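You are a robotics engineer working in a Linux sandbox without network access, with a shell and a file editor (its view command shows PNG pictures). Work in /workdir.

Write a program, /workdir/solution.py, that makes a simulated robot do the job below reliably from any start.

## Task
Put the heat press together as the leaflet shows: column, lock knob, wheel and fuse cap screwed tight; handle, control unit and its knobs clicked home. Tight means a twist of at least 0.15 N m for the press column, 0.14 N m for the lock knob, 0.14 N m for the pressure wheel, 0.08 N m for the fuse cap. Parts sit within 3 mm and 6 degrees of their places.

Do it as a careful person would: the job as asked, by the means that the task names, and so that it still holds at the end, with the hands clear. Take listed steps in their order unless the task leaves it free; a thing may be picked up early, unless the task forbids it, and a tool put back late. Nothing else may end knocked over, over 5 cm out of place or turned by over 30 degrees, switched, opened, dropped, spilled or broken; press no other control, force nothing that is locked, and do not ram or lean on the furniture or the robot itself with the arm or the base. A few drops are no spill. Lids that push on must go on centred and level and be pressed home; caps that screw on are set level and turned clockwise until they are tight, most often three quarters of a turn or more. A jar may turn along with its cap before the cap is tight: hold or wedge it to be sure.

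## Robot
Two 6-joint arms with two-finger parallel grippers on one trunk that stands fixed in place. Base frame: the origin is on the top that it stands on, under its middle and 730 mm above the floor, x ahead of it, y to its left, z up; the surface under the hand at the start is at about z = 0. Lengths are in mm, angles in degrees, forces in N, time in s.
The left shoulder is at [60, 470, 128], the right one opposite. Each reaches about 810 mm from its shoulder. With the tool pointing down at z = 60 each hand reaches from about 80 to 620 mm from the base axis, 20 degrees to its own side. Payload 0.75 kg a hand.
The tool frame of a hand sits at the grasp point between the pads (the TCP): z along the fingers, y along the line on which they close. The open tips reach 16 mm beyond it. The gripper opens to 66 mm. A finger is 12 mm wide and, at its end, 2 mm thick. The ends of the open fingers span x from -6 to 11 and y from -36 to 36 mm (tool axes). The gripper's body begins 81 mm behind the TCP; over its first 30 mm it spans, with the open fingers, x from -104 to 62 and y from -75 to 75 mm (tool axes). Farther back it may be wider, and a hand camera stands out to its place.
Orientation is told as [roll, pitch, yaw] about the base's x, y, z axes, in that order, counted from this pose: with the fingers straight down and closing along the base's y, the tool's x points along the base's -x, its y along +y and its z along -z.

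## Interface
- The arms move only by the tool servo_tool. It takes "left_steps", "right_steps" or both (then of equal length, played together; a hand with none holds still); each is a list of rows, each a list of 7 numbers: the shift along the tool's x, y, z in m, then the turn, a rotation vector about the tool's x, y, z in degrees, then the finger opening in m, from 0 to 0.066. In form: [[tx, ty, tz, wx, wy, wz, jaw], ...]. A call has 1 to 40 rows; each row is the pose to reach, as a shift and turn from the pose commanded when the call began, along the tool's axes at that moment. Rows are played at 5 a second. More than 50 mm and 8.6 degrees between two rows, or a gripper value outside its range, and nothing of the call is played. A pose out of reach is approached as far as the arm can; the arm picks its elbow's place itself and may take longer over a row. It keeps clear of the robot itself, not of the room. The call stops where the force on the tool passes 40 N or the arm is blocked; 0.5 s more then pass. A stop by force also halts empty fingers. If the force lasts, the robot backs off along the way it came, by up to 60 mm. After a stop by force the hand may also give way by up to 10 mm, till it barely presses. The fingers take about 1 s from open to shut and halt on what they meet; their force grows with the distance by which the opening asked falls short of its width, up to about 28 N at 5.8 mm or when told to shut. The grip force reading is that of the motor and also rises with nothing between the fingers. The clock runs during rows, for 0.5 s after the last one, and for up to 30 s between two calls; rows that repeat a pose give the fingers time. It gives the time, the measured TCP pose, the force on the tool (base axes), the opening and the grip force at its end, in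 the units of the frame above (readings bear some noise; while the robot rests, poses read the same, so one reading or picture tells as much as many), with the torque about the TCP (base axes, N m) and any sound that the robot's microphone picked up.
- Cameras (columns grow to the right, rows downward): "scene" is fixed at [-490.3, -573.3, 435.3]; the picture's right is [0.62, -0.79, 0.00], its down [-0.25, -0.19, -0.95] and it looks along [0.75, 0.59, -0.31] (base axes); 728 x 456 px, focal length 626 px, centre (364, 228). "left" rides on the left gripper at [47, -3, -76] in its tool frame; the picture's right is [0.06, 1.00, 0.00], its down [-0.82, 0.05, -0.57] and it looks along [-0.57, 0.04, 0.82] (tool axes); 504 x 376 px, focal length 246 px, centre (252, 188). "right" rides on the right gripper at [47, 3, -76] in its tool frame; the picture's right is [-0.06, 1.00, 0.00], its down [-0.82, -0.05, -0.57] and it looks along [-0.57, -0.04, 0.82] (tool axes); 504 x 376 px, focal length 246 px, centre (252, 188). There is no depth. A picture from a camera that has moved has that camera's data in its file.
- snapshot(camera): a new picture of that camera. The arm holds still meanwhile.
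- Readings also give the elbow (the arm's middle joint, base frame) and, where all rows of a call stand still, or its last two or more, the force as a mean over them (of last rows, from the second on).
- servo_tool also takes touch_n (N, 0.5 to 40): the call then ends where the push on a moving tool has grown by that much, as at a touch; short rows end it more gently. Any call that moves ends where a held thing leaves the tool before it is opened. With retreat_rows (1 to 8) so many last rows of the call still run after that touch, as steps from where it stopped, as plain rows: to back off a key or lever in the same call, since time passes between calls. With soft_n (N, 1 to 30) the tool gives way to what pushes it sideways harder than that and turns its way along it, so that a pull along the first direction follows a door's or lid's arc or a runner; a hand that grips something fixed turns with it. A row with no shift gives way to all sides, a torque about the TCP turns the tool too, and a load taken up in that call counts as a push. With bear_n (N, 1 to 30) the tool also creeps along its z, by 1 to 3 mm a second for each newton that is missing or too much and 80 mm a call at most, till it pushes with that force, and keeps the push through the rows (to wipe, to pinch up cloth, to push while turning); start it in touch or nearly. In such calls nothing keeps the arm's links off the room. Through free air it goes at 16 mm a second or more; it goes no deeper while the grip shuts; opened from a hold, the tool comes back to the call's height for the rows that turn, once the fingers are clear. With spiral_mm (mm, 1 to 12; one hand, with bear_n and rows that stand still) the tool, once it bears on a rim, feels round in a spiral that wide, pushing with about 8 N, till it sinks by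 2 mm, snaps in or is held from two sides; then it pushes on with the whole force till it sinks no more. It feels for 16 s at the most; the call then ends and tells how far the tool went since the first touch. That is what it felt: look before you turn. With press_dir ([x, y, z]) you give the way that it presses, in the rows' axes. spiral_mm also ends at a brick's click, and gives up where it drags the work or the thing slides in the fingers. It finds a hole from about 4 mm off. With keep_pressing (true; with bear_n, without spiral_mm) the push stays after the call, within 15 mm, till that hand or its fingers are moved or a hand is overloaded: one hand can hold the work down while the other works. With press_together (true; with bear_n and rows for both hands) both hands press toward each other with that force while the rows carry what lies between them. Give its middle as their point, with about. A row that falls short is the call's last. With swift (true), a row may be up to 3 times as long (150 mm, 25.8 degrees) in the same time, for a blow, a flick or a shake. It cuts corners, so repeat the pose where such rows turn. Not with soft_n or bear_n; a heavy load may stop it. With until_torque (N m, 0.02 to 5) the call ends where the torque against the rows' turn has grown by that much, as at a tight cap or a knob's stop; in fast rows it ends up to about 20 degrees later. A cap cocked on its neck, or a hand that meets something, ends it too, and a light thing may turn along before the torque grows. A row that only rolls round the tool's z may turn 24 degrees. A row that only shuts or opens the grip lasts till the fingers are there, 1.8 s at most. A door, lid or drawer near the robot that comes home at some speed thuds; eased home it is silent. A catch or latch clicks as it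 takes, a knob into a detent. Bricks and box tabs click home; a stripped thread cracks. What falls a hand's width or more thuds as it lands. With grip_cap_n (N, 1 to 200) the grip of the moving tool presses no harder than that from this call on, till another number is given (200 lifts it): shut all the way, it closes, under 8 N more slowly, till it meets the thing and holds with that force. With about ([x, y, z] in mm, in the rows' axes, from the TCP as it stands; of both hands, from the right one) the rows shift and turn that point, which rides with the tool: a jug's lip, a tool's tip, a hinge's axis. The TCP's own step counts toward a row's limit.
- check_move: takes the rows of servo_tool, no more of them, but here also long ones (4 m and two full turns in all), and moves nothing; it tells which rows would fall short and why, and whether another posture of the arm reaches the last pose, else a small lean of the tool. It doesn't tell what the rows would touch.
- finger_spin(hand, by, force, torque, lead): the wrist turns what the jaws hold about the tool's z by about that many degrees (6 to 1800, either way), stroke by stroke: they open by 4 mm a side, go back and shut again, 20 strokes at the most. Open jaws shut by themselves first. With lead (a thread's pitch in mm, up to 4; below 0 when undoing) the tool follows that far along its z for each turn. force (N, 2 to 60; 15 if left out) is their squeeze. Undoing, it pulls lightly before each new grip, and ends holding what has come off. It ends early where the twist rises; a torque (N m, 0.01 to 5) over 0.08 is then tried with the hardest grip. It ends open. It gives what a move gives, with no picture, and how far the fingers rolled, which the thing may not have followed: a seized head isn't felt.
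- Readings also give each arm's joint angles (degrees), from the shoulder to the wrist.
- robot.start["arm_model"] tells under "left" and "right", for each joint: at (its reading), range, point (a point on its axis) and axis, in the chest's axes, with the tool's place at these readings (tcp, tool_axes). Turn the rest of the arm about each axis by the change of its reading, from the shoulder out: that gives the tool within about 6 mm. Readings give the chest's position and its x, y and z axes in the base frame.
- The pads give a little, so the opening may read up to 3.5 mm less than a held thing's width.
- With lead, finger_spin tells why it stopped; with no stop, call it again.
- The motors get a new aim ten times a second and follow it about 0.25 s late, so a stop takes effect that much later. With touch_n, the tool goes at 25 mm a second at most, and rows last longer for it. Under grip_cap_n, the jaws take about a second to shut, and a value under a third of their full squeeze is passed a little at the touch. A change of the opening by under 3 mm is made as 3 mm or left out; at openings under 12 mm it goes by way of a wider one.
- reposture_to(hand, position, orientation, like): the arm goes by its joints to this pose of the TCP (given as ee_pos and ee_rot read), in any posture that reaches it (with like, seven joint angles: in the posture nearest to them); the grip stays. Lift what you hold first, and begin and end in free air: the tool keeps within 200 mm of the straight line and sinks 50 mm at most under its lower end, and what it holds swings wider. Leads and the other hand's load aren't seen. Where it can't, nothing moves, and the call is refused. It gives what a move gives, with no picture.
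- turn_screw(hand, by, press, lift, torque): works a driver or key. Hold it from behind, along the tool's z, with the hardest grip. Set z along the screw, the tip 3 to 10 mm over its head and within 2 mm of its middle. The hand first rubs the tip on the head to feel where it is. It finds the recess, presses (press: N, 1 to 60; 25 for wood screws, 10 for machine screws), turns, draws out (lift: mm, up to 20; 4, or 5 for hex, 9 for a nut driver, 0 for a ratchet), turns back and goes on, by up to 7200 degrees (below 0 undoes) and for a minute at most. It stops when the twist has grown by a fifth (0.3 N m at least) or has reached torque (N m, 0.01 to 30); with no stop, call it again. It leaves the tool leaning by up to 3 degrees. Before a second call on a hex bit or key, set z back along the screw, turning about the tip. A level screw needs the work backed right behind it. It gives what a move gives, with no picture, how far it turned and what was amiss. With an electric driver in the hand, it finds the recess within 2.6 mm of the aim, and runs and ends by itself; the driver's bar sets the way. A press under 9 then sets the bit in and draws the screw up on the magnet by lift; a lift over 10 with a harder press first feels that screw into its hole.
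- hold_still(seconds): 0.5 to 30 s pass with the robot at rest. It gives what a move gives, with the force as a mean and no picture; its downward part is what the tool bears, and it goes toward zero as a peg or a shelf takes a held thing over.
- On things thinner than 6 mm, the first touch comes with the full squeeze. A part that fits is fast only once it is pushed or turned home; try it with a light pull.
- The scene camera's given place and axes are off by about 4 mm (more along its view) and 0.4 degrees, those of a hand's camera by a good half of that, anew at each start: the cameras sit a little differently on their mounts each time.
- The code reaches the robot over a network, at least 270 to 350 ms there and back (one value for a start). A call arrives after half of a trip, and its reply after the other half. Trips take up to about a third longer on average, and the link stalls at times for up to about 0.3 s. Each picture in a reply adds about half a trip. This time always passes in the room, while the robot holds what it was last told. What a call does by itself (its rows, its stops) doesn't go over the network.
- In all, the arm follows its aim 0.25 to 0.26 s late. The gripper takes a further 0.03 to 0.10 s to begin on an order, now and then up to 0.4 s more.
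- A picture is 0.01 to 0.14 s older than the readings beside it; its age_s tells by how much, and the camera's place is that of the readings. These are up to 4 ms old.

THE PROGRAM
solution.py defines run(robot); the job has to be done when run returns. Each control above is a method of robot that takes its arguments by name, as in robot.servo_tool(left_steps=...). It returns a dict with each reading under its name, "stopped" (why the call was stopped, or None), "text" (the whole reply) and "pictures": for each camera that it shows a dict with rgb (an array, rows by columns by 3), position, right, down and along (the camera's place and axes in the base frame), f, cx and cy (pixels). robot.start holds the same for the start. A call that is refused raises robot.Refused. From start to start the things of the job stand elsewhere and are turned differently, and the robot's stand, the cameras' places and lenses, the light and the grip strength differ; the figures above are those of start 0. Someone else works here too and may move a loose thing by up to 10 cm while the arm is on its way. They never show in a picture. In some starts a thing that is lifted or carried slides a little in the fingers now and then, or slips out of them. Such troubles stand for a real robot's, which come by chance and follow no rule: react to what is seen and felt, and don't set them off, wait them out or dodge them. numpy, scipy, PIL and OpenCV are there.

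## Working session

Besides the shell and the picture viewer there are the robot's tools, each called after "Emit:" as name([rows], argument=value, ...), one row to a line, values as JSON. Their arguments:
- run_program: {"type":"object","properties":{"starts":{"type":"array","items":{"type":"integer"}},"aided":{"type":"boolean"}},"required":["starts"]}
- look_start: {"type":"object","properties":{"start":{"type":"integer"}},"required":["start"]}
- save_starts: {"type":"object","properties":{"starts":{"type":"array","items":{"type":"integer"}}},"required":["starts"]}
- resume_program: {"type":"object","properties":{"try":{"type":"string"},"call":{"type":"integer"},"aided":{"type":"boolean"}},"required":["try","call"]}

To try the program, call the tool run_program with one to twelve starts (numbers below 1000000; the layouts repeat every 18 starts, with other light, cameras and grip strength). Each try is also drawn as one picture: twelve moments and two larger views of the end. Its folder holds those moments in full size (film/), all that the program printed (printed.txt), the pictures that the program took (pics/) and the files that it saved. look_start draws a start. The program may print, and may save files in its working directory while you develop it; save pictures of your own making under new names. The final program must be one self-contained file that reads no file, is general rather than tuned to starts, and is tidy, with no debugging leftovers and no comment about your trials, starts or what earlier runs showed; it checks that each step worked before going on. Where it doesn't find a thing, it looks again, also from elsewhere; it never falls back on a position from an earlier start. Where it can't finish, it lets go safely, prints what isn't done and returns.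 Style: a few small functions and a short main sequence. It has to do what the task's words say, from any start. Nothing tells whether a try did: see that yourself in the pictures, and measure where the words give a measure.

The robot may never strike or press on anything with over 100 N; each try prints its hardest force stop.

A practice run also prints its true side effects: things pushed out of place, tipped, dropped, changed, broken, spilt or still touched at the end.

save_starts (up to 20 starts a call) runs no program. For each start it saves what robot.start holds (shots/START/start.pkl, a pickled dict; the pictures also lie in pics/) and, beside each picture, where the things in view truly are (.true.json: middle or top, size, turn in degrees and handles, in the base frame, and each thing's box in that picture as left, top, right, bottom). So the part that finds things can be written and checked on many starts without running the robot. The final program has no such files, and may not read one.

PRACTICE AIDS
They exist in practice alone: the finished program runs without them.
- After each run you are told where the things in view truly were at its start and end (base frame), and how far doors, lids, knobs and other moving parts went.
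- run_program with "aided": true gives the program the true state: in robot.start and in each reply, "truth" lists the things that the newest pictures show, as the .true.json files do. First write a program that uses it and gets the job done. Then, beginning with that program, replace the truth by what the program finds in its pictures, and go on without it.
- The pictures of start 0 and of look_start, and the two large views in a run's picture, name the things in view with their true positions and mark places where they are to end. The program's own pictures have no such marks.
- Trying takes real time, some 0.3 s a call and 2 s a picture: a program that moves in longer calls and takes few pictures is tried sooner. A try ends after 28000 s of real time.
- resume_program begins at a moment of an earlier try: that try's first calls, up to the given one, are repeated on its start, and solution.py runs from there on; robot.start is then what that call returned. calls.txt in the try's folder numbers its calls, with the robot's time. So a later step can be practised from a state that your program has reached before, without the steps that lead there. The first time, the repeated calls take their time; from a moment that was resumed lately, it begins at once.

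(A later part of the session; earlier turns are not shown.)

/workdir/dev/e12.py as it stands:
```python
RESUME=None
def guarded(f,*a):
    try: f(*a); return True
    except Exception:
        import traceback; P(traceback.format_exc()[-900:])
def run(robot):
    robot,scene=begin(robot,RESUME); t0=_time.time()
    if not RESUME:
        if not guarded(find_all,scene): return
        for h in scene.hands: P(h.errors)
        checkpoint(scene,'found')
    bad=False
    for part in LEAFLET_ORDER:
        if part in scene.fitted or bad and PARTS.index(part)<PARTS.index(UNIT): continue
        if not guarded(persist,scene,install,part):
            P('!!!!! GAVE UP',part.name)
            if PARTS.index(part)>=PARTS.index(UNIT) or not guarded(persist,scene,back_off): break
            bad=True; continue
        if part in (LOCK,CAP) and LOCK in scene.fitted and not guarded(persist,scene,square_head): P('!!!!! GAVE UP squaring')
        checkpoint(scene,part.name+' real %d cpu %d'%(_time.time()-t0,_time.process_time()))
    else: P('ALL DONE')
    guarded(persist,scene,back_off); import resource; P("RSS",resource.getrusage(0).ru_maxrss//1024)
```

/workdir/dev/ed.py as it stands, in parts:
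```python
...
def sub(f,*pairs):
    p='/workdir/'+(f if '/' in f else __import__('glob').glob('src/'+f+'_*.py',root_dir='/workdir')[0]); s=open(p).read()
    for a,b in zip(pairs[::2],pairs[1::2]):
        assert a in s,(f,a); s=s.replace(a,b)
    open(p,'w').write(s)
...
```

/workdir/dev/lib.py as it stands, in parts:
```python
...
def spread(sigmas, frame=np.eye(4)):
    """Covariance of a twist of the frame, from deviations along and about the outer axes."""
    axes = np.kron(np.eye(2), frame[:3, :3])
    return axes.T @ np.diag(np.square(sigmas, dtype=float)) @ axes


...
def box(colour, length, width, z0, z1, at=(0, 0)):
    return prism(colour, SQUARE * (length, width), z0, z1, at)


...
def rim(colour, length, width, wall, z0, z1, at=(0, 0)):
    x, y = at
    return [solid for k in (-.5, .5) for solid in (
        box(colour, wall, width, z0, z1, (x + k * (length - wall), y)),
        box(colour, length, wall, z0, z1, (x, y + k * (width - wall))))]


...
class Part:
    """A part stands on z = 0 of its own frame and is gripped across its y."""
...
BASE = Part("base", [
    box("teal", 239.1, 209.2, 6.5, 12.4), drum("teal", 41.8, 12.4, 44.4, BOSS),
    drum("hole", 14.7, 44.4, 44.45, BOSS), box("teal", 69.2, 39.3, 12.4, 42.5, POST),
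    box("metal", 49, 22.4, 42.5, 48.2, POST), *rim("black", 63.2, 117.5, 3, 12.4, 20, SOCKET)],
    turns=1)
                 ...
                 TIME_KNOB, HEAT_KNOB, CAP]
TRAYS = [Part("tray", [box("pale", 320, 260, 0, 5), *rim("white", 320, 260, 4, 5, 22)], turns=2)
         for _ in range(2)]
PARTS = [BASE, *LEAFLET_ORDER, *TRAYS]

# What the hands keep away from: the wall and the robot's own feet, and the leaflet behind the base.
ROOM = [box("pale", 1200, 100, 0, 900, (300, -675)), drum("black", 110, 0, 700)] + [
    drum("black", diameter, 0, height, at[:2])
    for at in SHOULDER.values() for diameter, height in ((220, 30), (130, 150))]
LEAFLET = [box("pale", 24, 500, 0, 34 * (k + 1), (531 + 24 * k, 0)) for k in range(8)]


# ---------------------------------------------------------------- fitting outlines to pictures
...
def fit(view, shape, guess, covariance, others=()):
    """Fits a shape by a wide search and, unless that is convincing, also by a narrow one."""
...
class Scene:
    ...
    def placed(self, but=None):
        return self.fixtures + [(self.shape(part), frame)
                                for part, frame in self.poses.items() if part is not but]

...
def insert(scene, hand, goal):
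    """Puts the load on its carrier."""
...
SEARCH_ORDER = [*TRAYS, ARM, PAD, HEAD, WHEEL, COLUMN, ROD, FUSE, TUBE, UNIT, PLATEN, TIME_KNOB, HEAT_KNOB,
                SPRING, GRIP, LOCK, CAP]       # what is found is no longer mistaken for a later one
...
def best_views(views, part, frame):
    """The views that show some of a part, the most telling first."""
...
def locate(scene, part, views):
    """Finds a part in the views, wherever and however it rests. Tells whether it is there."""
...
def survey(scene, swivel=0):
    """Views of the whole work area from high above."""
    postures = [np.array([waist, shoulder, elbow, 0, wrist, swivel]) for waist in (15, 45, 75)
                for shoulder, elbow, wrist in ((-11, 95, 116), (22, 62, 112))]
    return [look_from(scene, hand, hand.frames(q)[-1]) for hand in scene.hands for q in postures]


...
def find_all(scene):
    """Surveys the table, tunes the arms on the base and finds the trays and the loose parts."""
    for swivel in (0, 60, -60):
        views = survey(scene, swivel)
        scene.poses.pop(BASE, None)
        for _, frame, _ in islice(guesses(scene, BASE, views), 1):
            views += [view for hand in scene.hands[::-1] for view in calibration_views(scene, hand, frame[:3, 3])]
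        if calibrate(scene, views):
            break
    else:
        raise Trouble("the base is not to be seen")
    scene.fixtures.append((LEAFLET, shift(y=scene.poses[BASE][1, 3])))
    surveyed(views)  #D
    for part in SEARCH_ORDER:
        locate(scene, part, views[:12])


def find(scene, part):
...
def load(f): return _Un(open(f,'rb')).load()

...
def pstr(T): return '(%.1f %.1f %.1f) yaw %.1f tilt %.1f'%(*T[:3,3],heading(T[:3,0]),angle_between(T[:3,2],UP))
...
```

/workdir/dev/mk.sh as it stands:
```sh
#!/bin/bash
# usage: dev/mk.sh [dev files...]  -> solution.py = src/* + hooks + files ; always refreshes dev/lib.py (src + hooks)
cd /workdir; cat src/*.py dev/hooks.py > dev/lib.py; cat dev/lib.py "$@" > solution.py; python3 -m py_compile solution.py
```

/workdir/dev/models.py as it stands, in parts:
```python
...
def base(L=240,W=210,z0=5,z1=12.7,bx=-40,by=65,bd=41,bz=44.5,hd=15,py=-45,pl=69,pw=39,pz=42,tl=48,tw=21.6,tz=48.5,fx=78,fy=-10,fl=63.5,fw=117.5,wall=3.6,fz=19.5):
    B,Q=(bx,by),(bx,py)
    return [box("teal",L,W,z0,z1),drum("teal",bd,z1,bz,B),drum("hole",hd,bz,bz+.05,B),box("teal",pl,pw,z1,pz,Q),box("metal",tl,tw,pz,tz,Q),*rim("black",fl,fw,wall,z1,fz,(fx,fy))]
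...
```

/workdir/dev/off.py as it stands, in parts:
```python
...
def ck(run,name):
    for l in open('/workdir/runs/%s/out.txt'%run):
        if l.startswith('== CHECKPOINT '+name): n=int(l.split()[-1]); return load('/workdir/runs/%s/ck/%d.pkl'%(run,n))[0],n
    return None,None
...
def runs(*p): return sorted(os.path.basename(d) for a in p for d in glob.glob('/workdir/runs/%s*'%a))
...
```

View /workdir/view/m.png

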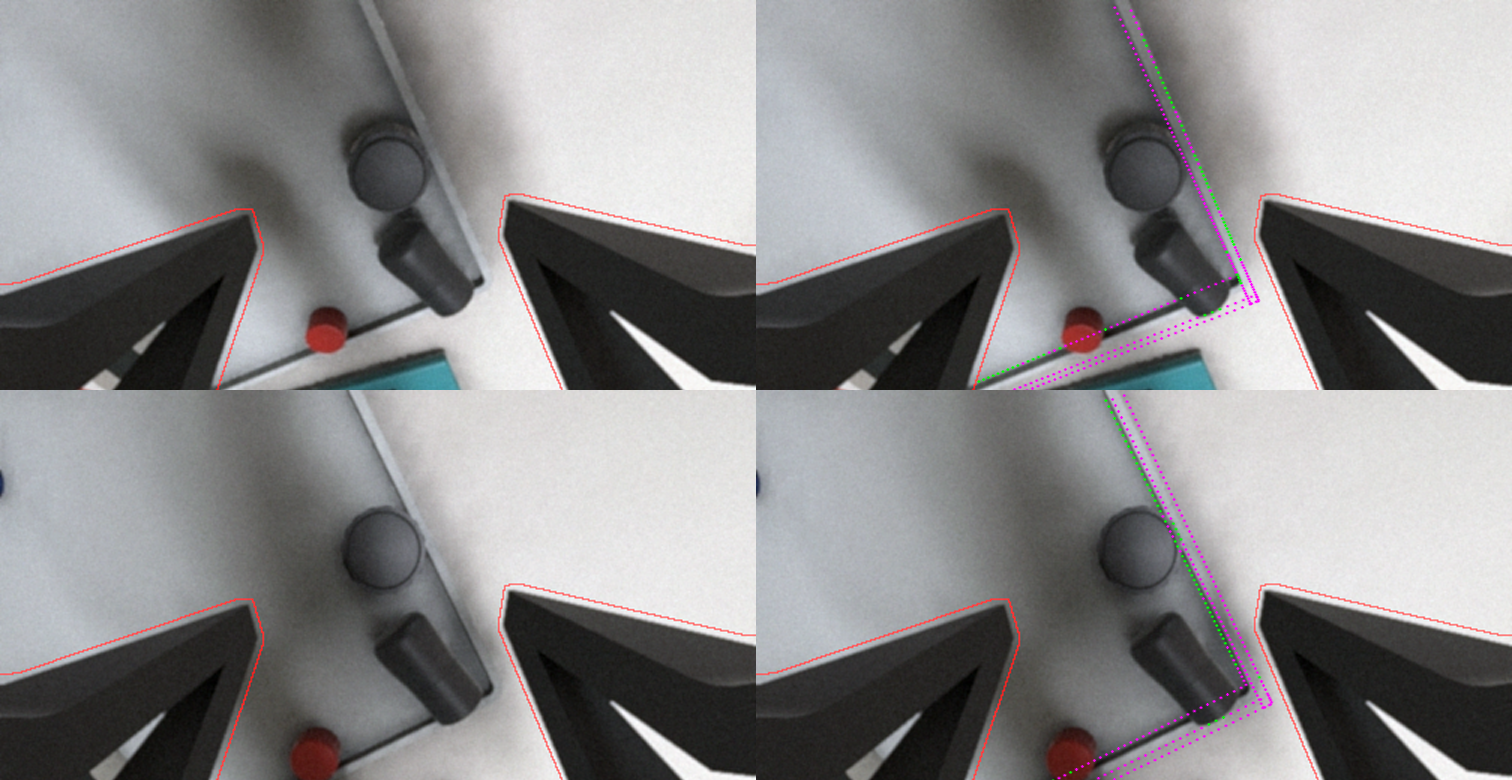

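```bash
cd /workdir && cat > /tmp/t3.py <<'E'
import sys; sys.path.insert(0,'/workdir/dev')
from off import *
import copy
res={}
for run in ['041_start44','041_start22','041_start45','041_start48']:
    sc,n=ck(run,'found'); sv,cv,tr=load('runs/%s/survey.pkl'%run)
    for v in sv+cv: v.hand=sc.hands[v.hand.side=='right']
    for t in TRAYS:
        T0=sc.poses[t]; vs=best_views(sv+cv,t,T0)[:5]
        for h in (10,12,14,16,18,22):
          for w in (3,4,5):
            sh=[box("pale", 320, 260, 0, 5), *rim("white", 320, 260, w, 5, h)]
            fs=[fit(v,sh,T0,spread((3,3,.3,.1,.1,.5)),sc.placed(t)) for v in vs]
            res.setdefault((T0[1,3]>0,h,w),[]).append(sum(f.quality*f.count for f in fs)/sum(f.count for f in fs))
for k in sorted(res): print(k,np.round(res[k],2),np.mean(res[k]).round(3))
E
time python3 /tmp/t3.py
```

```text
(np.False_, 10, 3) [0.64 0.69 0.75 0.77] 0.711
(np.False_, 10, 4) [0.66 0.74 0.7  0.75] 0.713
(np.False_, 10, 5) [0.68 0.69 0.71 0.71] 0.696
(np.False_, 12, 3) [0.7  0.77 0.79 0.78] 0.759
(np.False_, 12, 4) [0.69 0.75 0.73 0.75] 0.728
(np.False_, 12, 5) [0.64 0.67 0.75 0.73] 0.699
(np.False_, 14, 3) [0.74 0.79 0.75 0.78] 0.765
(np.False_, 14, 4) [0.66 0.72 0.73 0.75] 0.715
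(np.False_, 14, 5) [0.67 0.69 0.63 0.7 ] 0.672
(np.False_, 16, 3) [0.6  0.63 0.69 0.71] 0.656
(np.False_, 16, 4) [0.64 0.62 0.61 0.66] 0.633
(np.False_, 16, 5) [0.66 0.63 0.59 0.65] 0.635
(np.False_, 18, 3) [0.61 0.62 0.69 0.68] 0.648
(np.False_, 18, 4) [0.6  0.62 0.63 0.64] 0.624
(np.False_, 18, 5) [0.61 0.6  0.58 0.61] 0.601
(np.False_, 22, 3) [0.49 0.54 0.63 0.61] 0.565
(np.False_, 22, 4) [0.49 0.59 0.54 0.58] 0.55
(np.False_, 22, 5) [0.5  0.56 0.56 0.54] 0.54
(np.True_, 10, 3) [0.79 0.79 0.82 0.81] 0.802
(np.True_, 10, 4) [0.71 0.72 0.78 0.8 ] 0.752
(np.True_, 10, 5) [0.63 0.71 0.69 0.72] 0.688
(np.True_, 12, 3) [0.8  0.72 0.84 0.85] 0.803
(np.True_, 12, 4) [0.74 0.78 0.83 0.76] 0.775
(np.True_, 12, 5) [0.66 0.73 0.71 0.74] 0.712
(np.True_, 14, 3) [0.77 0.76 0.87 0.8 ] 0.802
(np.True_, 14, 4) [0.75 0.76 0.81 0.77] 0.772
(np.True_, 14, 5) [0.62 0.74 0.69 0.68] 0.684
(np.True_, 16, 3) [0.68 0.72 0.76 0.72] 0.721
(np.True_, 16, 4) [0.62 0.68 0.7  0.73] 0.683
(np.True_, 16, 5) [0.57 0.69 0.65 0.71] 0.654
(np.True_, 18, 3) [0.65 0.66 0.72 0.75] 0.695
(np.True_, 18, 4) [0.61 0.68 0.65 0.73] 0.668
(np.True_, 18, 5) [0.55 0.65 0.63 0.66] 0.624
(np.True_, 22, 3) [0.56 0.67 0.64 0.66] 0.634
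(np.True_, 22, 4) [0.58 0.65 0.63 0.69] 0.637
(np.True_, 22, 5) [0.57 0.58 0.61 0.62] 0.596
real	0m52.116s
user	0m51.843s
sys	0m0.784s
```

```bash
cd /workdir && cat dev/ed.py && python3 - <<'E'
import sys; sys.path.insert(0,'/workdir/dev')
from ed import *
sub('c','''TRAYS = [Part("tray", [box("pale", 320, 260, 0, 5), *rim("white", 320, 260, 4, 5, 22)], turns=2)
         for _ in range(2)]
''','''TRAYS = [Part("tray", [box("pale", 320, 260, 0, 5), *rim("white", 320, 260, 3, 5, 13)], turns=2)
         for _ in range(2)]
''','''# What the hands keep away from: the wall and the robot's own feet, and the leaflet behind the base.
''','''# What the hands keep away from: the wall, the robot's own mast and feet, the leaflet and the trays' rims.
''','''for k in range(8)]
''','''for k in range(8)]
TRAY_GUARD = rim("white", 320, 260, 3, 13, 18)
''')
sub('i','''        locate(scene, part, views[:12])
''','''        locate(scene, part, views[:12])
    scene.fixtures += [(TRAY_GUARD, scene.poses[tray]) for tray in TRAYS if tray in scene.poses]
''')
E
dev/mk.sh dev/e12.py; cat dev/det.py; cat > /tmp/t3.py <<'E'
import sys; sys.path.insert(0,'/workdir/dev')
from off import *
for run in runs('041'):
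    sc,n=ck(run,'found'); sv,cv,tr=load('runs/%s/survey.pkl'%run)
    for v in sv+cv: v.hand=sc.hands[v.hand.side=='right']
    for p in SEARCH_ORDER: sc.poses.pop(p,None)
    for t in TRAYS: locate(sc,t,sv)
    b=sc.poses[BASE][:2,3]-tr['heat press base']['centre'][:2]
    print(run,[((sc.poses[t][:2,3]-b).round(1),pstr(sc.poses[t])[-24:]) for t in TRAYS if t in sc.poses],[tr[k]['centre'] for k in('platen tray','control tray') if k in tr])
E
python3 /tmp/t3.py
```

```text
import re
def sub(f,*pairs):
    p='/workdir/'+(f if '/' in f else __import__('glob').glob('src/'+f+'_*.py',root_dir='/workdir')[0]); s=open(p).read()
    for a,b in zip(pairs[::2],pairs[1::2]):
        assert a in s,(f,a); s=s.replace(a,b)
    open(p,'w').write(s)
def fn(f,new):
    """replace a def (top level or method) by name"""
    p='/workdir/'+(f if '/' in f else __import__('glob').glob('src/'+f+'_*.py',root_dir='/workdir')[0]); s=open(p).read()
    new=new.strip('\n'); ind,name=re.match(r'( *)def (\w+)',new).groups()
    m=re.search(r'^%sdef %s\(.*?\n(?=\n*^ {0,%d}\S|\n*\Z)'%(ind,name,len(ind)),s,re.S|re.M); assert m,name
    open(p,'w').write(s[:m.start()]+new+'\n'+s[m.end():])
import sys,time,types,os; sys.path.insert(0,'/workdir/dev')
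from lib import *
import lib
def fresh(run):
    views,cal,truth=load('/workdir/runs/%s/survey.pkl'%run)
    hands=[views[0].hand,views[-1].hand]
    H=lib.Hand; it=iter(hands); lib.Hand=lambda r,s:next(it); scene=Scene(None); lib.Hand=H
    old=[h.errors for h in hands]
    for h in hands: h.errors=np.zeros(18)
    for v in views+cal: v.image=white_balanced(v.image); v.hidden=v.finger_mask()
    lib._robot[0]=types.SimpleNamespace(n=0,truth=truth)
    return scene,views,cal,truth,old
if __name__=='__main__':
  os.makedirs('/tmp/det',exist_ok=True); os.chdir('/tmp/det')
  V='-v' in sys.argv; lib.seen=lambda *a:None; lines=[]; lib.P=lambda *a:lines.append(' '.join(map(str,a)))
  for run in [a for a in sys.argv[1:] if a[0]!='-']:
    scene,views,cal,truth,old=fresh(run); t0=time.time()
    s,T,_=next(guesses(scene,BASE,views)); t=truth['heat press base']
    ok=calibrate(scene,views+cal); G=pose((truepose(BASE)-scene.poses[BASE])[:3,3])
    print(run,'rough %.2f'%s,(T[:2,3]-t['centre'][:2]),'cal',ok,len(cal),'gauge',to_twist(inverse(truepose(BASE))@scene.poses[BASE]),'%.0fs'%(time.time()-t0)); 
    if V: print(lines[-1])
    scene.fixtures.append((LEAFLET,shift(y=scene.poses[BASE][1,3])))
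    for p in SEARCH_ORDER:
        ok=locate(scene,p,views); e=None
        t=truth.get(p.name) or ok and truth.get('platen tray' if scene.poses[p][1,3]>0 else 'control tray') if p in TRAYS or p.name in truth else None
        if ok and t: e=apply(G@scene.poses[p],(0,0,t['size'][2]/2))-t['centre']; tl=angle_between(scene.poses[p][:3,2],UP)-t['tilt']
        m=[float(x.split()[0]) for x in lines[-1].split(':')[1].split('|') if x.strip()]+[0,0]
        if V or not ok or e is not None and (norm(e)>6.5 or abs(tl)>8) or m[0]-m[1]<.06 and p not in TRAYS: print('  ',ok,None if e is None else (e.round(0),round(tl)),lines[-1][10:])
    print('   %.0fs'%(time.time()-t0))
041_start22 [(array([ 349.5, -199.7]), ' -0.4) yaw -0.1 tilt 0.2'), (array([360.1, 388.1]), ' -0.5) yaw -0.0 tilt 0.1')] [[358.0, 389.0, 10.0], [350.0, -200.0, 13.0]]
041_start39 [(array([350.4, 453.4]), '4 -0.0) yaw 0.7 tilt 0.2'), (array([ 347.1, -148.2]), ' -0.4) yaw -0.5 tilt 0.0')] []
041_start42 [(array([349.3, 389.9]), '0 -0.5) yaw 0.1 tilt 0.2'), (array([ 350.9, -202.1]), ' -0.3) yaw -0.1 tilt 0.2')] []
041_start43 [(array([347.7, 338.5]), '2 -0.4) yaw 0.2 tilt 0.1'), (array([ 350.1, -248.8]), '1 -0.1) yaw 0.2 tilt 0.1')] []
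041_start44 [(array([349.8, 386.7]), ' -0.3) yaw -0.1 tilt 0.1'), (array([ 349.9, -201.1]), '6 -0.3) yaw 0.1 tilt 0.3')] []
041_start45 [(array([347.9, 340. ]), '1 -0.4) yaw 0.3 tilt 0.1'), (array([ 350.1, -247.9]), '8 -0.1) yaw 0.2 tilt 0.1')] [[350.0, 340.0, 10.0], [350.0, -250.0, 13.0]]
041_start46 [(array([348.5, 339.8]), '5 -0.1) yaw 0.1 tilt 0.1'), (array([ 339.2, -240.3]), '.6 0.1) yaw 0.5 tilt 0.1')] [[350.0, 340.0, 10.0], [340.0, -243.0, 13.0]]
041_start48 [(array([349. , 289.1]), '0 -0.2) yaw 0.0 tilt 0.1'), (array([ 349.4, -300.8]), '0 -0.4) yaw 0.0 tilt 0.1')] [[350.0, 290.0, 10.0], [350.0, -300.0, 13.0]]
041_start49 [(array([341.6, 352.1]), ' -0.4) yaw -0.4 tilt 0.1'), (array([ 353.7, -250.7]), '.2 0.5) yaw 0.4 tilt 0.3')] []
041_start51 [(array([348.6, 239.8]), '9 -0.1) yaw 0.0 tilt 0.1'), (array([ 349.5, -348.6]), ' -0.4) yaw -0.1 tilt 0.1')] []
```

```bash
cd /workdir; (python3 dev/det.py $(cd runs; ls -d 041*) > /tmp/d1.txt 2>&1 &) ; python3 dev/det.py $(cd runs; ls -d 036_start36 036_start37 036_start40 036_start41 036_start47 037_start38 037_start50 037_start52 037_start53) > /tmp/d2.txt 2>&1; sleep 30; cut -c1-200 /tmp/d1.txt /tmp/d2.txt
```

```text
Still running in the background as job /tmp/bash_jobs.1000/f0e0afeffa52 (pid 14132).
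```

```bash
cd /workdir && grep -H -i 'left the\|slipp\|thud' runs/0[2-4]*/out.txt | cut -c1-230 | head -40; cut -c1-200 /tmp/d1.txt /tmp/d2.txt
```

```text
runs/027_start6/out.txt:   [1127 servo_tool t=2362.0] stopped in row 5 (left hand): the held thing left the tool; the commanded pose is now the measured one
runs/031_start14/out.txt:   [331 servo_tool t=769.0] stopped in row 6 (left hand): the held thing left the tool; the commanded pose is now the measured one
runs/032_start32/out.txt:   [962 servo_tool t=2188.5] stopped in row 8 (right hand): the held thing left the tool; the commanded pose is now the measured one
runs/034_start35/out.txt:   [1066 servo_tool t=2459.1] heard: thud / stopped in row 20 (left hand): the held thing left the tool; the commanded pose is now the measured one
runs/036_start37/out.txt:   [1012 servo_tool t=2158.0] stopped in row 4 (right hand): the held thing left the tool; the commanded pose is now the measured one
runs/036_start42/out.txt:   [761 servo_tool t=1644.8] heard: thud
runs/037_start50/out.txt:   [421 servo_tool t=931.3] stopped in row 8 (left hand): the held thing left the tool; the commanded pose is now the measured one
runs/037_start53/out.txt:   [493 servo_tool t=1076.8] stopped in row 14 (right hand): the held thing left the tool; the commanded pose is now the measured one
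runs/041_start43/out.txt:   [981 servo_tool t=2249.0] heard: thud / stopped in row 13 (right hand): the held thing left the tool; the commanded pose is now the measured one
036_start36 rough 0.90 [-3. 12.] cal True 9 gauge [-1.39  4.35  0.1   0.06 -0.02 -0.4 ] 12s
   63s
036_start37 rough 1.02 [-7.  8.] cal True 9 gauge [ 1.61 -1.45  0.17 -0.06 -0.13 -0.6 ] 12s
   64s
036_start40 rough 0.90 [-16.  -7.] cal True 10 gauge [ 3.47 -1.01  0.14 -0.07 -0.15 -0.29] 11s
   62s
036_start41 rough 1.04 [-8. 13.] cal True 10 gauge [ 3.31 -2.94  0.11 -0.07 -0.12 -0.42] 11s
   63s
036_start47 rough 0.83 [-23.  -9.] cal True 10 gauge [-8.78  1.15  0.08  0.01  0.19  0.27] 13s
   67s
037_start38 rough 0.75 [-9. 13.] cal True 10 gauge [ 2.95  3.98  0.13 -0.    0.07  0.28] 10s
   59s
037_start50 rough 0.79 [-27. -18.] cal True 10 gauge [-0.47 -1.54  0.14 -0.02  0.05  0.1 ] 11s
   61s
037_start52 rough 0.89 [13. 20.] cal True 10 gauge [-7.04 -2.81  0.13 -0.05 -0.07 -0.83] 12s
   True (array([-1.,  2.,  0.]), 3) handle grip: 0.65 s0.80 q0.81 (62 -250) L-44 | 0.62 s0.94 q0.66 (76 -328) U0 | 0.53 s0.80 q0.66 (62 -250) L136
   60s
037_start53 rough 0.73 [ 8. -8.] cal True 10 gauge [-4.64 -3.43  0.1   0.04  0.01 -0.61] 14s
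   True (array([-0.,  1., -0.]), -11) lock knob: 0.66 s1.00 q0.66 (172 -172) U0 | 0.22 s0.53 q0.41 (168 -174) L12 | 0.17 s0.67 q0.25 (304 -288) L-156
   64s
```

```bash
cd /workdir; cut -c1-200 /tmp/d1.txt | grep -v '^   [0-9]*s$'; for r in 034_start35 037_start50 037_start53 041_start43; do echo == $r; grep -A7 'left the tool' runs/$r/out.txt | grep 'TROUB\|locate\|####' | cut -c1-200; done
```

```text
041_start22 rough 1.01 [-14.  -5.] cal True 10 gauge [ 2.57  1.08  0.19 -0.06 -0.17 -0.32] 12s
041_start39 rough 0.88 [ -1. -13.] cal True 10 gauge [ 7.64 -4.7   0.17 -0.11 -0.13 -0.08] 11s
041_start42 rough 1.15 [-2.  4.] cal True 10 gauge [-1.47  1.    0.16 -0.1  -0.11 -0.33] 11s
   True (array([1., 0., 0.]), 2) handle grip: 0.64 s0.85 q0.76 (126 -290) L88 | 0.59 s0.85 q0.70 (126 -290) L-92 | 0.24 s0.46 q0.52 (58 -104) U0
041_start43 rough 0.99 [ 14. -14.] cal True 10 gauge [-0.79  3.13  0.16  0.07 -0.07  0.37] 12s
041_start44 rough 0.86 [16.  2.] cal True 10 gauge [ 0.98  3.07  0.16 -0.04  0.01  0.36] 12s
   True (array([-1., -0.,  1.]), 1) handle grip: 0.54 s0.79 q0.69 (218 -100) L-76 | 0.51 s0.79 q0.65 (218 -100) L104 | 0.31 s0.41 q0.75 (208 -150) U0
041_start45 rough 1.10 [ 8. 14.] cal True 10 gauge [-6.46  1.84  0.15 -0.03 -0.05  0.48] 10s
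041_start46 rough 0.90 [-20.  -1.] cal True 10 gauge [0.42 6.1  0.17 0.15 0.01 0.09] 11s
   True (array([ 2., -1.,  0.]), 1) handle grip: 0.64 s0.88 q0.72 (216 -246) L-172 | 0.61 s0.88 q0.69 (216 -246) L8 | 0.40 s0.61 q0.65 (80 -154) U0
041_start48 rough 0.95 [  7. -22.] cal True 10 gauge [-6.2   5.89  0.09 -0.01 -0.14  0.05] 13s
041_start49 rough 0.95 [-10.  -2.] cal True 10 gauge [-6.02  0.87  0.19  0.02  0.09  0.13] 10s
041_start51 rough 0.95 [  9. -18.] cal True 10 gauge [-1.51  0.91  0.13 -0.1  -0.05  0.31] 12s
== 034_start35
!!!!! TROUBLE 1067 the left hand was stopped on its way
 1096 locate control unit: 0.48 s0.60 q0.80 (168 -36) U132 | 0.28 s0.60 q0.46 (168 -36) U-48 | 0.11 s0.24 q0.44 (426 82) L9
 1100 locate control unit: 0.38 s0.45 q0.85 (166 -38) U132 | 0.30 s0.35 q0.86 (168 -36) U132 | 0.22 s0.45 q0.49 (166 -38) U-48
== 037_start50
!!!!! TROUBLE 423 the press arm is not between the fingers
 452 locate press arm: 1.23 s1.36 q0.90 (474 368) U88 | 0.92 s1.36 q0.67 (474 368) U-92 | 0.27 s0.44 q0.60 (210 14) L2
 457 locate press arm: 1.07 s1.22 q0.88 (474 368) U88 | 0.82 s1.22 q0.67 (474 368) U-92 | 0.31 s0.35 q0.88 (473 368) U88
== 037_start53
!!!!! TROUBLE 494 the right hand was stopped on its way
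 523 locate pressure wheel: 0.76 s1.07 q0.71 (160 -138) U0 | 0.10 s0.45 q0.23 (152 -140) L0 | 0.08 s0.45 q0.18 (152 -140) L180
 527 locate pressure wheel: 0.61 s0.94 q0.65 (160 -140) U0 | 0.22 s0.35 q0.64 (160 -140) U-0 | 0.09 s0.39 q0.22 (168 -144) L180
== 041_start43
!!!!! TROUBLE 982 the right hand was stopped on its way
 1011 locate control unit: 0.27 s0.34 q0.81 (240 -4) U-105 | 0.15 s0.33 q0.46 (248 22) U-105 | 0.14 s0.34 q0.42 (240 -4) U75
 1016 locate control unit: 0.28 s0.35 q0.80 (246 4) U-109 | 0.21 s0.29 q0.72 (248 -2) U-108 | 0.20 s0.31 q0.63 (256 -2) L-18
```

```bash
cd /workdir && dev/mk.sh dev/e12.py && grep -n RESUME= solution.py; df -h /workdir | tail -1
```

```text
1864:RESUME=None
/dev/vda        252G  9.4G   72G  12% /
```

Emit:
run_program(starts=[54,55,56,59,62,63,65,68,70,71])

```text
start 54: the program ran to its end; ended at 2698 s after 1378 calls; force stops 1, the hardest at 42 N; side effects: none; picture: runs/044_start54/film.png
truly, at the start (base frame, mm): heat press base middle [263.0, 98.0, 25.0], turned 10.0 degrees; lower platen middle [231.0, 439.0, 15.0], turned -90.0 degrees; silicone pad middle [314.0, 439.0, 11.0], turned -90.0 degrees; heater head middle [399.0, 438.0, 54.0], turned -90.0 degrees; coil spring middle [69.0, 317.0, 13.0], turned 160.0 degrees; spacer tube middle [140.0, 312.0, 40.0], turned -3.0 degrees; press arm middle [474.0, 413.0, 18.0], turned 0.0 degrees; fuse middle [385.0, -285.0, 21.0], turned -90.0 degrees; press column middle [463.0, 294.0, 73.0], turned -90.0 degrees; lock knob middle [146.0, -72.0, 12.0], turned 87.0 degrees; pressure wheel middle [50.0, -141.0, 12.0], turned -143.0 degrees; handle rod middle [460.0, -285.0, 48.0], turned -90.0 degrees; handle grip middle [115.0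, -136.0, 13.0], turned 176.0 degrees; control unit middle [425.0, -125.0, 34.0], turned -90.0 degrees; heat knob middle [305.0, -85.0, 13.0], turned 140.0 degrees; time knob middle [383.0, -355.0, 8.0], turned -79.0 degrees
truly, at the end (base frame, mm): heat press base middle [263.0, 98.0, 25.0], turned 10.0 degrees; lower platen middle [232.0, 47.0, 50.0], turned 11.0 degrees; silicone pad middle [232.0, 47.0, 62.0], turned 11.0 degrees; heater head middle [231.0, 47.0, 117.0], turned -171.0 degrees; coil spring middle [230.0, 46.0, 111.0], turned -112.0 degrees; spacer tube middle [213.0, 155.0, 85.0], turned 7.0 degrees; press arm middle [221.0, 101.0, 137.0], turned 9.0 degrees; press column middle [213.0, 155.0, 99.0], turned -141.0 degrees; lock knob middle [213.0, 155.0, 162.0], turned 93.0 degrees; pressure wheel middle [231.0, 47.0, 162.0], turned 152.0 degrees; handle rod middle [221.0, 101.0, 175.0], turned -51.0 degrees; handle grip middle [221.0, 100.0, 220.0], turned 108.0 degrees; control unit middle [342.0, 101.0, 42.0], turned 10.0 degrees; heat knob middle [348.0, 66.0, 68.0], turned 146.0 degrees; time knob middle [341.0, 103.0, 68.0], turned 113.0 degrees; fuse cap middle [335.0, 139.0, 66.0], turned 117.0 degrees

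start 55: the program ran to its end; ended at 2903 s after 1273 calls; force stops 3, the hardest at 43 N; side effects: none; picture: runs/044_start55/film.png
truly, at the start (base frame, mm): heat press base middle [341.0, 156.0, 25.0], turned 171.0 degrees; lower platen middle [232.0, 492.0, 15.0], turned -90.0 degrees; silicone pad middle [315.0, 492.0, 11.0], turned -90.0 degrees; heater head middle [400.0, 492.0, 54.0], turned -90.0 degrees; coil spring middle [273.0, 333.0, 18.0], turned -172.0 degrees; spacer tube middle [224.0, 369.0, 45.0], turned 98.0 degrees; press arm middle [475.0, 467.0, 18.0], turned 0.0 degrees; fuse middle [385.0, -235.0, 21.0], turned -90.0 degrees; press column middle [465.0, 348.0, 73.0], turned -90.0 degrees; lock knob middle [232.0, -220.0, 17.0], turned 75.0 degrees; pressure wheel middle [110.0, -244.0, 12.0], turned -7.0 degrees; handle rod middle [460.0, -235.0, 48.0], turned -90.0 degrees; handle grip middle [83.0, -60.0, 13.0], turned -151.0 degrees; control unit middle [405.0, -75.0, 34.0], turned -113.0 degrees; heat knob middle [290.0, -72.0, 13.0], turned 104.0 degrees; time knob middle [436.0, -154.0, 13.0], turned -68.0 degrees
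truly, at the end (base frame, mm): heat press base middle [341.0, 156.0, 25.0], turned 171.0 degrees; lower platen middle [387.0, 194.0, 50.0], turned 172.0 degrees; silicone pad middle [387.0, 194.0, 62.0], turned 171.0 degrees; heater head middle [389.0, 194.0, 117.0], turned 170.0 degrees; coil spring middle [388.0, 194.0, 111.0], turned -137.0 degrees; spacer tube middle [370.0, 85.0, 85.0], turned 75.0 degrees; press arm middle [379.0, 140.0, 137.0], turned 170.0 degrees; lock knob middle [370.0, 85.0, 162.0], turned -87.0 degrees; pressure wheel middle [389.0, 194.0, 162.0], turned 59.0 degrees; handle rod middle [379.0, 140.0, 175.0], turned 51.0 degrees; handle grip middle [379.0, 140.0, 220.0], turned -135.0 degrees; control unit middle [265.0, 178.0, 42.0], turned 171.0 degrees; heat knob middle [271.0, 214.0, 68.0], turned 123.0 degrees; time knob middle [265.0, 176.0, 68.0], turned 76.0 degrees; fuse cap middle [259.0, 141.0, 66.0], turned -38.0 degrees; platen tray middle [350.0, 440.0, 10.0], turned -90.0 degrees

start 56: the program ran to its end; ended at 2869 s after 1550 calls; force stops 1, the hardest at 41 N; side effects: none; picture: runs/044_start56/film.png
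truly, at the start (base frame, mm): heat press base middle [315.0, 45.0, 25.0], turned 18.0 degrees; lower platen middle [232.0, 392.0, 15.0], turned -90.0 degrees; silicone pad middle [315.0, 392.0, 11.0], turned -90.0 degrees; heater head middle [400.0, 392.0, 54.0], turned -90.0 degrees; coil spring middle [327.0, 255.0, 18.0], turned 46.0 degrees; spacer tube middle [147.0, 320.0, 40.0], turned -4.0 degrees; press arm middle [475.0, 367.0, 18.0], turned 0.0 degrees; fuse middle [385.0, -335.0, 21.0], turned -90.0 degrees; press column middle [465.0, 248.0, 73.0], turned -90.0 degrees; lock knob middle [212.0, -136.0, 17.0], turned -63.0 degrees; handle grip middle [276.0, -322.0, 18.0], turned -78.0 degrees; control unit middle [425.0, -175.0, 34.0], turned -90.0 degrees; heat knob middle [315.0, -170.0, 13.0], turned -90.0 degrees; fuse cap middle [286.0, -420.0, 7.0], turned 5.0 degrees; control tray middle [350.0, -250.0, 13.0], turned -90.0 degrees; platen tray middle [350.0, 340.0, 10.0], turned -90.0 degrees
truly, at the end (base frame, mm): heat press base middle [315.0, 45.0, 25.0], turned 18.0 degrees; lower platen middle [291.0, -10.0, 50.0], turned 19.0 degrees; silicone pad middle [291.0, -10.0, 62.0], turned 19.0 degrees; heater head middle [291.0, -10.0, 117.0], turned -162.0 degrees; spacer tube middle [257.0, 94.0, 85.0], turned -2.0 degrees; press arm middle [274.0, 42.0, 137.0], turned 18.0 degrees; press column middle [257.0, 94.0, 99.0], turned -116.0 degrees; lock knob middle [257.0, 94.0, 162.0], turned 12.0 degrees; pressure wheel middle [291.0, -10.0, 162.0], turned 109.0 degrees; handle rod middle [274.0, 42.0, 175.0], turned -43.0 degrees; handle grip middle [274.0, 42.0, 220.0], turned -139.0 degrees; control unit middle [392.0, 60.0, 42.0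], turned 18.0 degrees; heat knob middle [403.0, 25.0, 68.0], turned -106.0 degrees; time knob middle [392.0, 61.0, 68.0], turned -133.0 degrees; fuse cap middle [381.0, 96.0, 66.0], turned 7.0 degrees; platen tray middle [350.0, 340.0, 10.0], turned -90.0 degrees

start 59: the program ran to its end; ended at 2561 s after 1194 calls; force stops 1, the hardest at 40 N; side effects: none; picture: runs/044_start59/film.png
truly, at the start (base frame, mm): heat press base middle [294.0, 35.0, 25.0], turned 161.0 degrees; lower platen middle [232.0, 392.0, 15.0], turned -90.0 degrees; silicone pad middle [293.0, 273.0, 11.0], turned 12.0 degrees; heater head middle [400.0, 392.0, 54.0], turned -90.0 degrees; coil spring middle [107.0, 220.0, 13.0], turned 77.0 degrees; spacer tube middle [144.0, 365.0, 40.0], turned 158.0 degrees; press arm middle [475.0, 367.0, 18.0], turned 0.0 degrees; fuse middle [385.0, -335.0, 21.0], turned -90.0 degrees; press column middle [465.0, 248.0, 73.0], turned -90.0 degrees; lock knob middle [233.0, -181.0, 17.0], turned -2.0 degrees; handle rod middle [460.0, -335.0, 48.0], turned -90.0 degrees; handle grip middle [165.0, -360.0, 13.0], turned 40.0 degrees; control unit middle [425.0, -175.0, 34.0], turned -90.0 degrees; heat knob middle [315.0, -170.0, 13.0], turned -90.0 degrees; time knob middle [544.0, -382.0, 8.0], turned -115.0 degrees; fuse cap middle [273.0, -405.0, 7.0], turned 101.0 degrees
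truly, at the end (base frame, mm): heat press base middle [294.0, 35.0, 25.0], turned 161.0 degrees; lower platen middle [347.0, 65.0, 50.0], turned -19.0 degrees; silicone pad middle [347.0, 65.0, 62.0], turned -19.0 degrees; heater head middle [347.0, 64.0, 117.0], turned 160.0 degrees; coil spring middle [348.0, 64.0, 111.0], turned 118.0 degrees; spacer tube middle [311.0, -39.0, 85.0], turned -13.0 degrees; press arm middle [328.0, 12.0, 137.0], turned 161.0 degrees; lock knob middle [311.0, -39.0, 162.0], turned -2.0 degrees; pressure wheel middle [347.0, 64.0, 162.0], turned -4.0 degrees; handle rod middle [329.0, 13.0, 175.0], turned -48.0 degrees; handle grip middle [329.0, 13.0, 220.0], turned -161.0 degrees; control unit middle [224.0, 70.0, 42.0], turned 161.0 degrees; heat knob middle [236.0, 104.0, 68.0], turned -62.0 degrees; time knob middle [223.0, 68.0, 68.0], turned -45.0 degrees; fuse cap middle [211.0, 34.0, 66.0], turned 67.0 degrees; platen tray middle [350.0, 340.0, 10.0], turned -90.0 degrees

start 62: the program ran to its end; ended at 2694 s after 1277 calls; force stops 1, the hardest at 40 N; side effects: none; picture: runs/044_start62/film.png
truly, at the start (base frame, mm): heat press base middle [348.0, 76.0, 25.0], turned -96.0 degrees; lower platen middle [232.0, 442.0, 15.0], turned -90.0 degrees; silicone pad middle [315.0, 442.0, 11.0], turned -90.0 degrees; heater head middle [400.0, 442.0, 54.0], turned -90.0 degrees; coil spring middle [127.0, 291.0, 13.0], turned -40.0 degrees; spacer tube middle [239.0, 290.0, 45.0], turned 20.0 degrees; press arm middle [475.0, 417.0, 18.0], turned 0.0 degrees; fuse middle [385.0, -285.0, 21.0], turned -90.0 degrees; press column middle [465.0, 298.0, 73.0], turned -90.0 degrees; lock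 knob middle [210.0, -150.0, 17.0], turned -93.0 degrees; pressure wheel middle [144.0, -220.0, 12.0], turned 151.0 degrees; handle rod middle [460.0, -285.0, 48.0], turned -90.0 degrees; handle grip middle [216.0, -100.0, 18.0], turned 102.0 degrees; control unit middle [425.0, -125.0, 34.0], turned -90.0 degrees; heat knob middle [281.0, -86.0, 13.0], turned -137.0 degrees; time knob middle [342.0, -257.0, 13.0], turned 121.0 degrees
truly, at the end (base frame, mm): heat press base middle [348.0, 76.0, 25.0], turned -96.0 degrees; lower platen middle [308.0, 120.0, 50.0], turned -95.0 degrees; silicone pad middle [308.0, 120.0, 62.0], turned -95.0 degrees; heater head middle [307.0, 121.0, 117.0], turned -98.0 degrees; coil spring middle [308.0, 121.0, 111.0], turned 15.0 degrees; spacer tube middle [417.0, 110.0, 85.0], turned 30.0 degrees; press arm middle [362.0, 115.0, 137.0], turned -96.0 degrees; lock knob middle [417.0, 110.0, 162.0], turned -56.0 degrees; pressure wheel middle [307.0, 121.0, 162.0], turned -81.0 degrees; handle rod middle [362.0, 115.0, 175.0], turned 77.0 degrees; handle grip middle [361.0, 115.0, 220.0], turned -124.0 degrees; control unit middle [331.0, 0.0, 42.0], turned -96.0 degrees; heat knob middle [295.0, 3.0, 68.0], turned -39.0 degrees; time knob middle [333.0, -1.0, 68.0], turned 135.0 degrees; fuse cap middle [369.0, -4.0, 66.0], turned -89.0 degrees; platen tray middle [350.0, 390.0, 10.0], turned -90.0 degrees

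start 63: the program ran to its end; ended at 2605 s after 1237 calls; force stops 1, the hardest at 40 N; side effects: none; picture: runs/044_start63/film.png
truly, at the start (base frame, mm): heat press base middle [346.0, 66.0, 25.0], turned -93.0 degrees; lower platen middle [232.0, 392.0, 15.0], turned -90.0 degrees; silicone pad middle [315.0, 392.0, 11.0], turned -90.0 degrees; heater head middle [403.0, 362.0, 54.0], turned -87.0 degrees; coil spring middle [245.0, 300.0, 18.0], turned -143.0 degrees; spacer tube middle [130.0, 322.0, 40.0], turned 145.0 degrees; press arm middle [475.0, 367.0, 18.0], turned 0.0 degrees; fuse middle [385.0, -335.0, 21.0], turned -90.0 degrees; press column middle [465.0, 248.0, 73.0], turned -90.0 degrees; lock knob middle [270.0, -229.0, 17.0], turned 8.0 degrees; control unit middle [425.0, -175.0, 34.0], turned -90.0 degrees; heat knob middle [474.0, -86.0, 8.0], turned -93.0 degrees; time knob middle [318.0, -281.0, 13.0], turned 56.0 degrees; fuse cap middle [376.0, -420.0, 7.0], turned -117.0 degrees; control tray middle [350.0, -250.0, 13.0], turned -90.0 degrees; platen tray middle [350.0, 340.0, 10.0], turned -90.0 degrees
truly, at the end (base frame, mm): heat press base middle [346.0, 66.0, 25.0], turned -93.0 degrees; lower platen middle [303.0, 108.0, 50.0], turned -92.0 degrees; silicone pad middle [304.0, 107.0, 62.0], turned -92.0 degrees; heater head middle [303.0, 107.0, 117.0], turned -92.0 degrees; coil spring middle [303.0, 106.0, 111.0], turned 154.0 degrees; spacer tube middle [413.0, 103.0, 85.0], turned -36.0 degrees; press arm middle [358.0, 105.0, 137.0], turned -92.0 degrees; lock knob middle [413.0, 103.0, 162.0], turned 136.0 degrees; pressure wheel middle [303.0, 107.0, 162.0], turned -5.0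 degrees; handle rod middle [357.0, 105.0, 175.0], turned 162.0 degrees; handle grip middle [357.0, 105.0, 220.0], turned 169.0 degrees; control unit middle [333.0, -11.0, 42.0], turned -93.0 degrees; heat knob middle [297.0, -10.0, 68.0], turned -171.0 degrees; time knob middle [335.0, -12.0, 68.0], turned 39.0 degrees; fuse cap middle [371.0, -13.0, 66.0], turned -149.0 degrees; platen tray middle [350.0, 340.0, 10.0], turned -90.0 degrees

start 65: the program ran to its end; ended at 2941 s after 1351 calls; force stops 1, the hardest at 40 N; side effects: none; picture: runs/044_start65/film.png
truly, at the start (base frame, mm): heat press base middle [357.0, 31.0, 25.0], turned 6.0 degrees; lower platen middle [219.0, 404.0, 15.0], turned -91.0 degrees; silicone pad middle [302.0, 403.0, 11.0], turned -91.0 degrees; heater head middle [373.0, 354.0, 54.0], turned -99.0 degrees; coil spring middle [230.0, 306.0, 18.0], turned 12.0 degrees; spacer tube middle [211.0, 249.0, 45.0], turned -15.0 degrees; press arm middle [461.0, 375.0, 18.0], turned -1.0 degrees; fuse middle [385.0, -335.0, 21.0], turned -90.0 degrees; press column middle [449.0, 256.0, 73.0], turned -91.0 degrees; lock knob middle [101.0, -138.0, 12.0], turned -175.0 degrees; pressure wheel middle [111.0, -332.0, 12.0], turned -168.0 degrees; handle rod middle [460.0, -335.0, 48.0], turned -90.0 degrees; handle grip middle [262.0, -166.0, 18.0], turned -139.0 degrees; control unit middle [425.0, -175.0, 34.0], turned -90.0 degrees; heat knob middle [342.0, -136.0, 13.0], turned 152.0 degrees; fuse cap middle [375.0, -270.0, 12.0], turned -145.0 degrees
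truly, at the end (base frame, mm): heat press base middle [357.0, 31.0, 25.0], turned 6.0 degrees; lower platen middle [323.0, -18.0, 50.0], turned -173.0 degrees; silicone pad middle [323.0, -18.0, 62.0], turned 8.0 degrees; heater head middle [323.0, -18.0, 117.0], turned -173.0 degrees; spacer tube middle [310.0, 91.0, 85.0], turned 21.0 degrees; press arm middle [316.0, 36.0, 137.0], turned 7.0 degrees; press column middle [310.0, 91.0, 99.0], turned -112.0 degrees; lock knob middle [310.0, 91.0, 162.0], turned 25.0 degrees; pressure wheel middle [323.0, -18.0, 162.0], turned -57.0 degrees; handle rod middle [316.0, 36.0, 175.0], turned -47.0 degrees; handle grip middle [316.0, 36.0, 220.0], turned -166.0 degrees; control unit middle [436.0, 29.0, 42.0], turned 6.0 degrees; heat knob middle [440.0, -6.0, 68.0], turned -66.0 degrees; time knob middle [436.0, 31.0, 68.0], turned 32.0 degrees; fuse cap middle [432.0, 67.0, 66.0], turned 70.0 degrees; platen tray middle [336.0, 350.0, 10.0], turned -91.0 degrees

start 68: the program ran to its end; ended at 2566 s after 1136 calls; force stops 2, the hardest at 42 N; side effects: none; picture: runs/044_start68/film.png
truly, at the start (base frame, mm): heat press base middle [327.0, 22.0, 25.0], turned 3.0 degrees; lower platen middle [232.0, 392.0, 15.0], turned -90.0 degrees; silicone pad middle [317.0, 381.0, 11.0], turned 96.0 degrees; heater head middle [400.0, 392.0, 54.0], turned -90.0 degrees; coil spring middle [261.0, 227.0, 18.0], turned -74.0 degrees; spacer tube middle [173.0, 203.0, 40.0], turned 45.0 degrees; press arm middle [475.0, 367.0, 18.0], turned 0.0 degrees; fuse middle [385.0, -335.0, 21.0], turned -90.0 degrees; press column middle [465.0, 248.0, 73.0], turned -90.0 degrees; lock knob middle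 [164.0, -132.0, 12.0], turned -176.0 degrees; pressure wheel middle [245.0, -251.0, 17.0], turned 89.0 degrees; handle rod middle [460.0, -335.0, 48.0], turned -90.0 degrees; handle grip middle [47.0, -214.0, 13.0], turned -14.0 degrees; control unit middle [425.0, -175.0, 34.0], turned -90.0 degrees; heat knob middle [305.0, -137.0, 13.0], turned 96.0 degrees; time knob middle [458.0, -419.0, 8.0], turned -126.0 degrees
truly, at the end (base frame, mm): heat press base middle [327.0, 22.0, 25.0], turned 3.0 degrees; lower platen middle [290.0, -25.0, 50.0], turned 3.0 degrees; silicone pad middle [290.0, -24.0, 62.0], turned -177.0 degrees; heater head middle [289.0, -25.0, 117.0], turned -177.0 degrees; coil spring middle [289.0, -26.0, 111.0], turned -57.0 degrees; spacer tube middle [284.0, 85.0, 85.0], turned 78.0 degrees; press arm middle [286.0, 30.0, 137.0], turned 2.0 degrees; lock knob middle [284.0, 85.0, 162.0], turned -121.0 degrees; pressure wheel middle [289.0, -25.0, 162.0], turned 91.0 degrees; handle rod middle [286.0, 29.0, 175.0], turned -42.0 degrees; handle grip middle [286.0, 29.0, 220.0], turned -118.0 degrees; control unit middle [406.0, 16.0, 42.0], turned 3.0 degrees; heat knob middle [408.0, -20.0, 68.0], turned 85.0 degrees; time knob middle [406.0, 18.0, 68.0], turned 143.0 degrees; fuse cap middle [404.0, 54.0, 66.0], turned 1.0 degrees; platen tray middle [350.0, 340.0, 10.0], turned -90.0 degrees

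start 70: the program ran to its end; ended at 2647 s after 1227 calls; force stops 1, the hardest at 40 N; side effects: none; picture: runs/044_start70/film.png
truly, at the start (base frame, mm): heat press base middle [281.0, -12.0, 25.0], turned -155.0 degrees; lower platen middle [232.0, 342.0, 15.0], turned -90.0 degrees; silicone pad middle [63.0, 246.0, 6.0], turned -137.0 degrees; heater head middle [355.0, 319.0, 54.0], turned 156.0 degrees; coil spring middle [159.0, 163.0, 13.0], turned -67.0 degrees; spacer tube middle [296.0, 227.0, 45.0], turned 17.0 degrees; press arm middle [475.0, 317.0, 18.0], turned 0.0 degrees; fuse middle [385.0, -385.0, 21.0], turned -90.0 degrees; press column middle [465.0, 198.0, 73.0], turned -90.0 degrees; lock knob middle [68.0, -338.0, 12.0], turned 76.0 degrees; pressure wheel middle [268.0, -414.0, 17.0], turned -57.0 degrees; handle rod middle [460.0, -385.0, 48.0], turned -90.0 degrees; handle grip middle [59.0, -258.0, 13.0], turned -137.0 degrees; control unit middle [425.0, -225.0, 34.0], turned -90.0 degrees; heat knob middle [315.0, -220.0, 13.0], turned -90.0 degrees; time knob middle [358.0, -330.0, 13.0], turned 28.0 degrees
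truly, at the end (base frame, mm): heat press base middle [281.0, -12.0, 25.0], turned -156.0 degrees; lower platen middle [299.0, 45.0, 50.0], turned 24.0 degrees; silicone pad middle [299.0, 46.0, 62.0], turned -157.0 degrees; heater head middle [309.0, 49.0, 117.0], turned -165.0 degrees; coil spring middle [308.0, 50.0, 111.0], turned 160.0 degrees; spacer tube middle [344.0, -55.0, 85.0], turned 16.0 degrees; press arm middle [327.0, -3.0, 137.0], turned -161.0 degrees; press column middle [344.0, -55.0, 99.0], turned -139.0 degrees; lock knob middle [68.0, -338.0, 12.0], turned 76.0 degrees; pressure wheel middle [309.0, 49.0, 162.0], turned -88.0 degrees; handle rod middle [460.0, -385.0, 48.0], turned -90.0 degrees; handle grip middle [59.0, -258.0, 13.0], turned -137.0 degrees; control unit middle [206.0, -35.0, 42.0], turned -156.0 degrees; heat knob middle [191.0, -2.0, 68.0], turned -51.0 degrees; time knob middle [207.0, -37.0, 68.0], turned 81.0 degrees; fuse cap middle [222.0, -70.0, 66.0], turned -15.0 degrees

start 71: the program ran to its end; ended at 2979 s after 1709 calls; force stops 2, the hardest at 40 N; side effects: none; picture: runs/044_start71/film.png
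truly, at the start (base frame, mm): heat press base middle [362.0, 66.0, 25.0], turned 8.0 degrees; lower platen middle [232.0, 392.0, 15.0], turned -90.0 degrees; silicone pad middle [315.0, 392.0, 11.0], turned -90.0 degrees; heater head middle [392.0, 345.0, 54.0], turned -102.0 degrees; coil spring middle [122.0, 227.0, 13.0], turned 11.0 degrees; spacer tube middle [94.0, 321.0, 40.0], turned -161.0 degrees; press arm middle [475.0, 367.0, 18.0], turned 0.0 degrees; fuse middle [385.0, -335.0, 21.0], turned -90.0 degrees; press column middle [465.0, 248.0, 73.0], turned -90.0 degrees; lock knob middle [176.0, -169.0, 14.0], turned -152.0 degrees; pressure wheel middle [161.0, -293.0, 12.0], turned 136.0 degrees; handle rod middle [460.0, -335.0, 48.0], turned -90.0 degrees; handle grip middle [245.0, -299.0, 18.0], turned -11.0 degrees; control unit middle [425.0, -175.0, 34.0], turned -90.0 degrees; heat knob middle [341.0, -148.0, 13.0], turned 99.0 degrees; time knob middle [415.0, -317.0, 13.0], turned 58.0 degrees
truly, at the end (base frame, mm): heat press base middle [362.0, 66.0, 25.0], turned 8.0 degrees; lower platen middle [330.0, 16.0, 50.0], turned 9.0 degrees; silicone pad middle [330.0, 16.0, 62.0], turned -171.0 degrees; heater head middle [329.0, 16.0, 117.0], turned -173.0 degrees; spacer tube middle [313.0, 124.0, 85.0], turned -120.0 degrees; press arm middle [321.0, 70.0, 137.0], turned 8.0 degrees; lock knob middle [313.0, 125.0, 162.0], turned 99.0 degrees; pressure wheel middle [329.0, 16.0, 162.0], turned 8.0 degrees; handle rod middle [321.0, 70.0, 175.0], turned -36.0 degrees; handle grip middle [321.0, 70.0, 220.0], turned -30.0 degrees; control unit middle [441.0, 68.0, 42.0], turned 8.0 degrees; heat knob middle [446.0, 32.0, 68.0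], turned -73.0 degrees; time knob middle [441.0, 70.0, 68.0], turned -71.0 degrees; fuse cap middle [435.0, 106.0, 66.0], turned 37.0 degrees; platen tray middle [350.0, 340.0, 10.0], turned -90.0 degrees; control tray middle [350.0, -250.0, 13.0], turned -90.0 degrees
```

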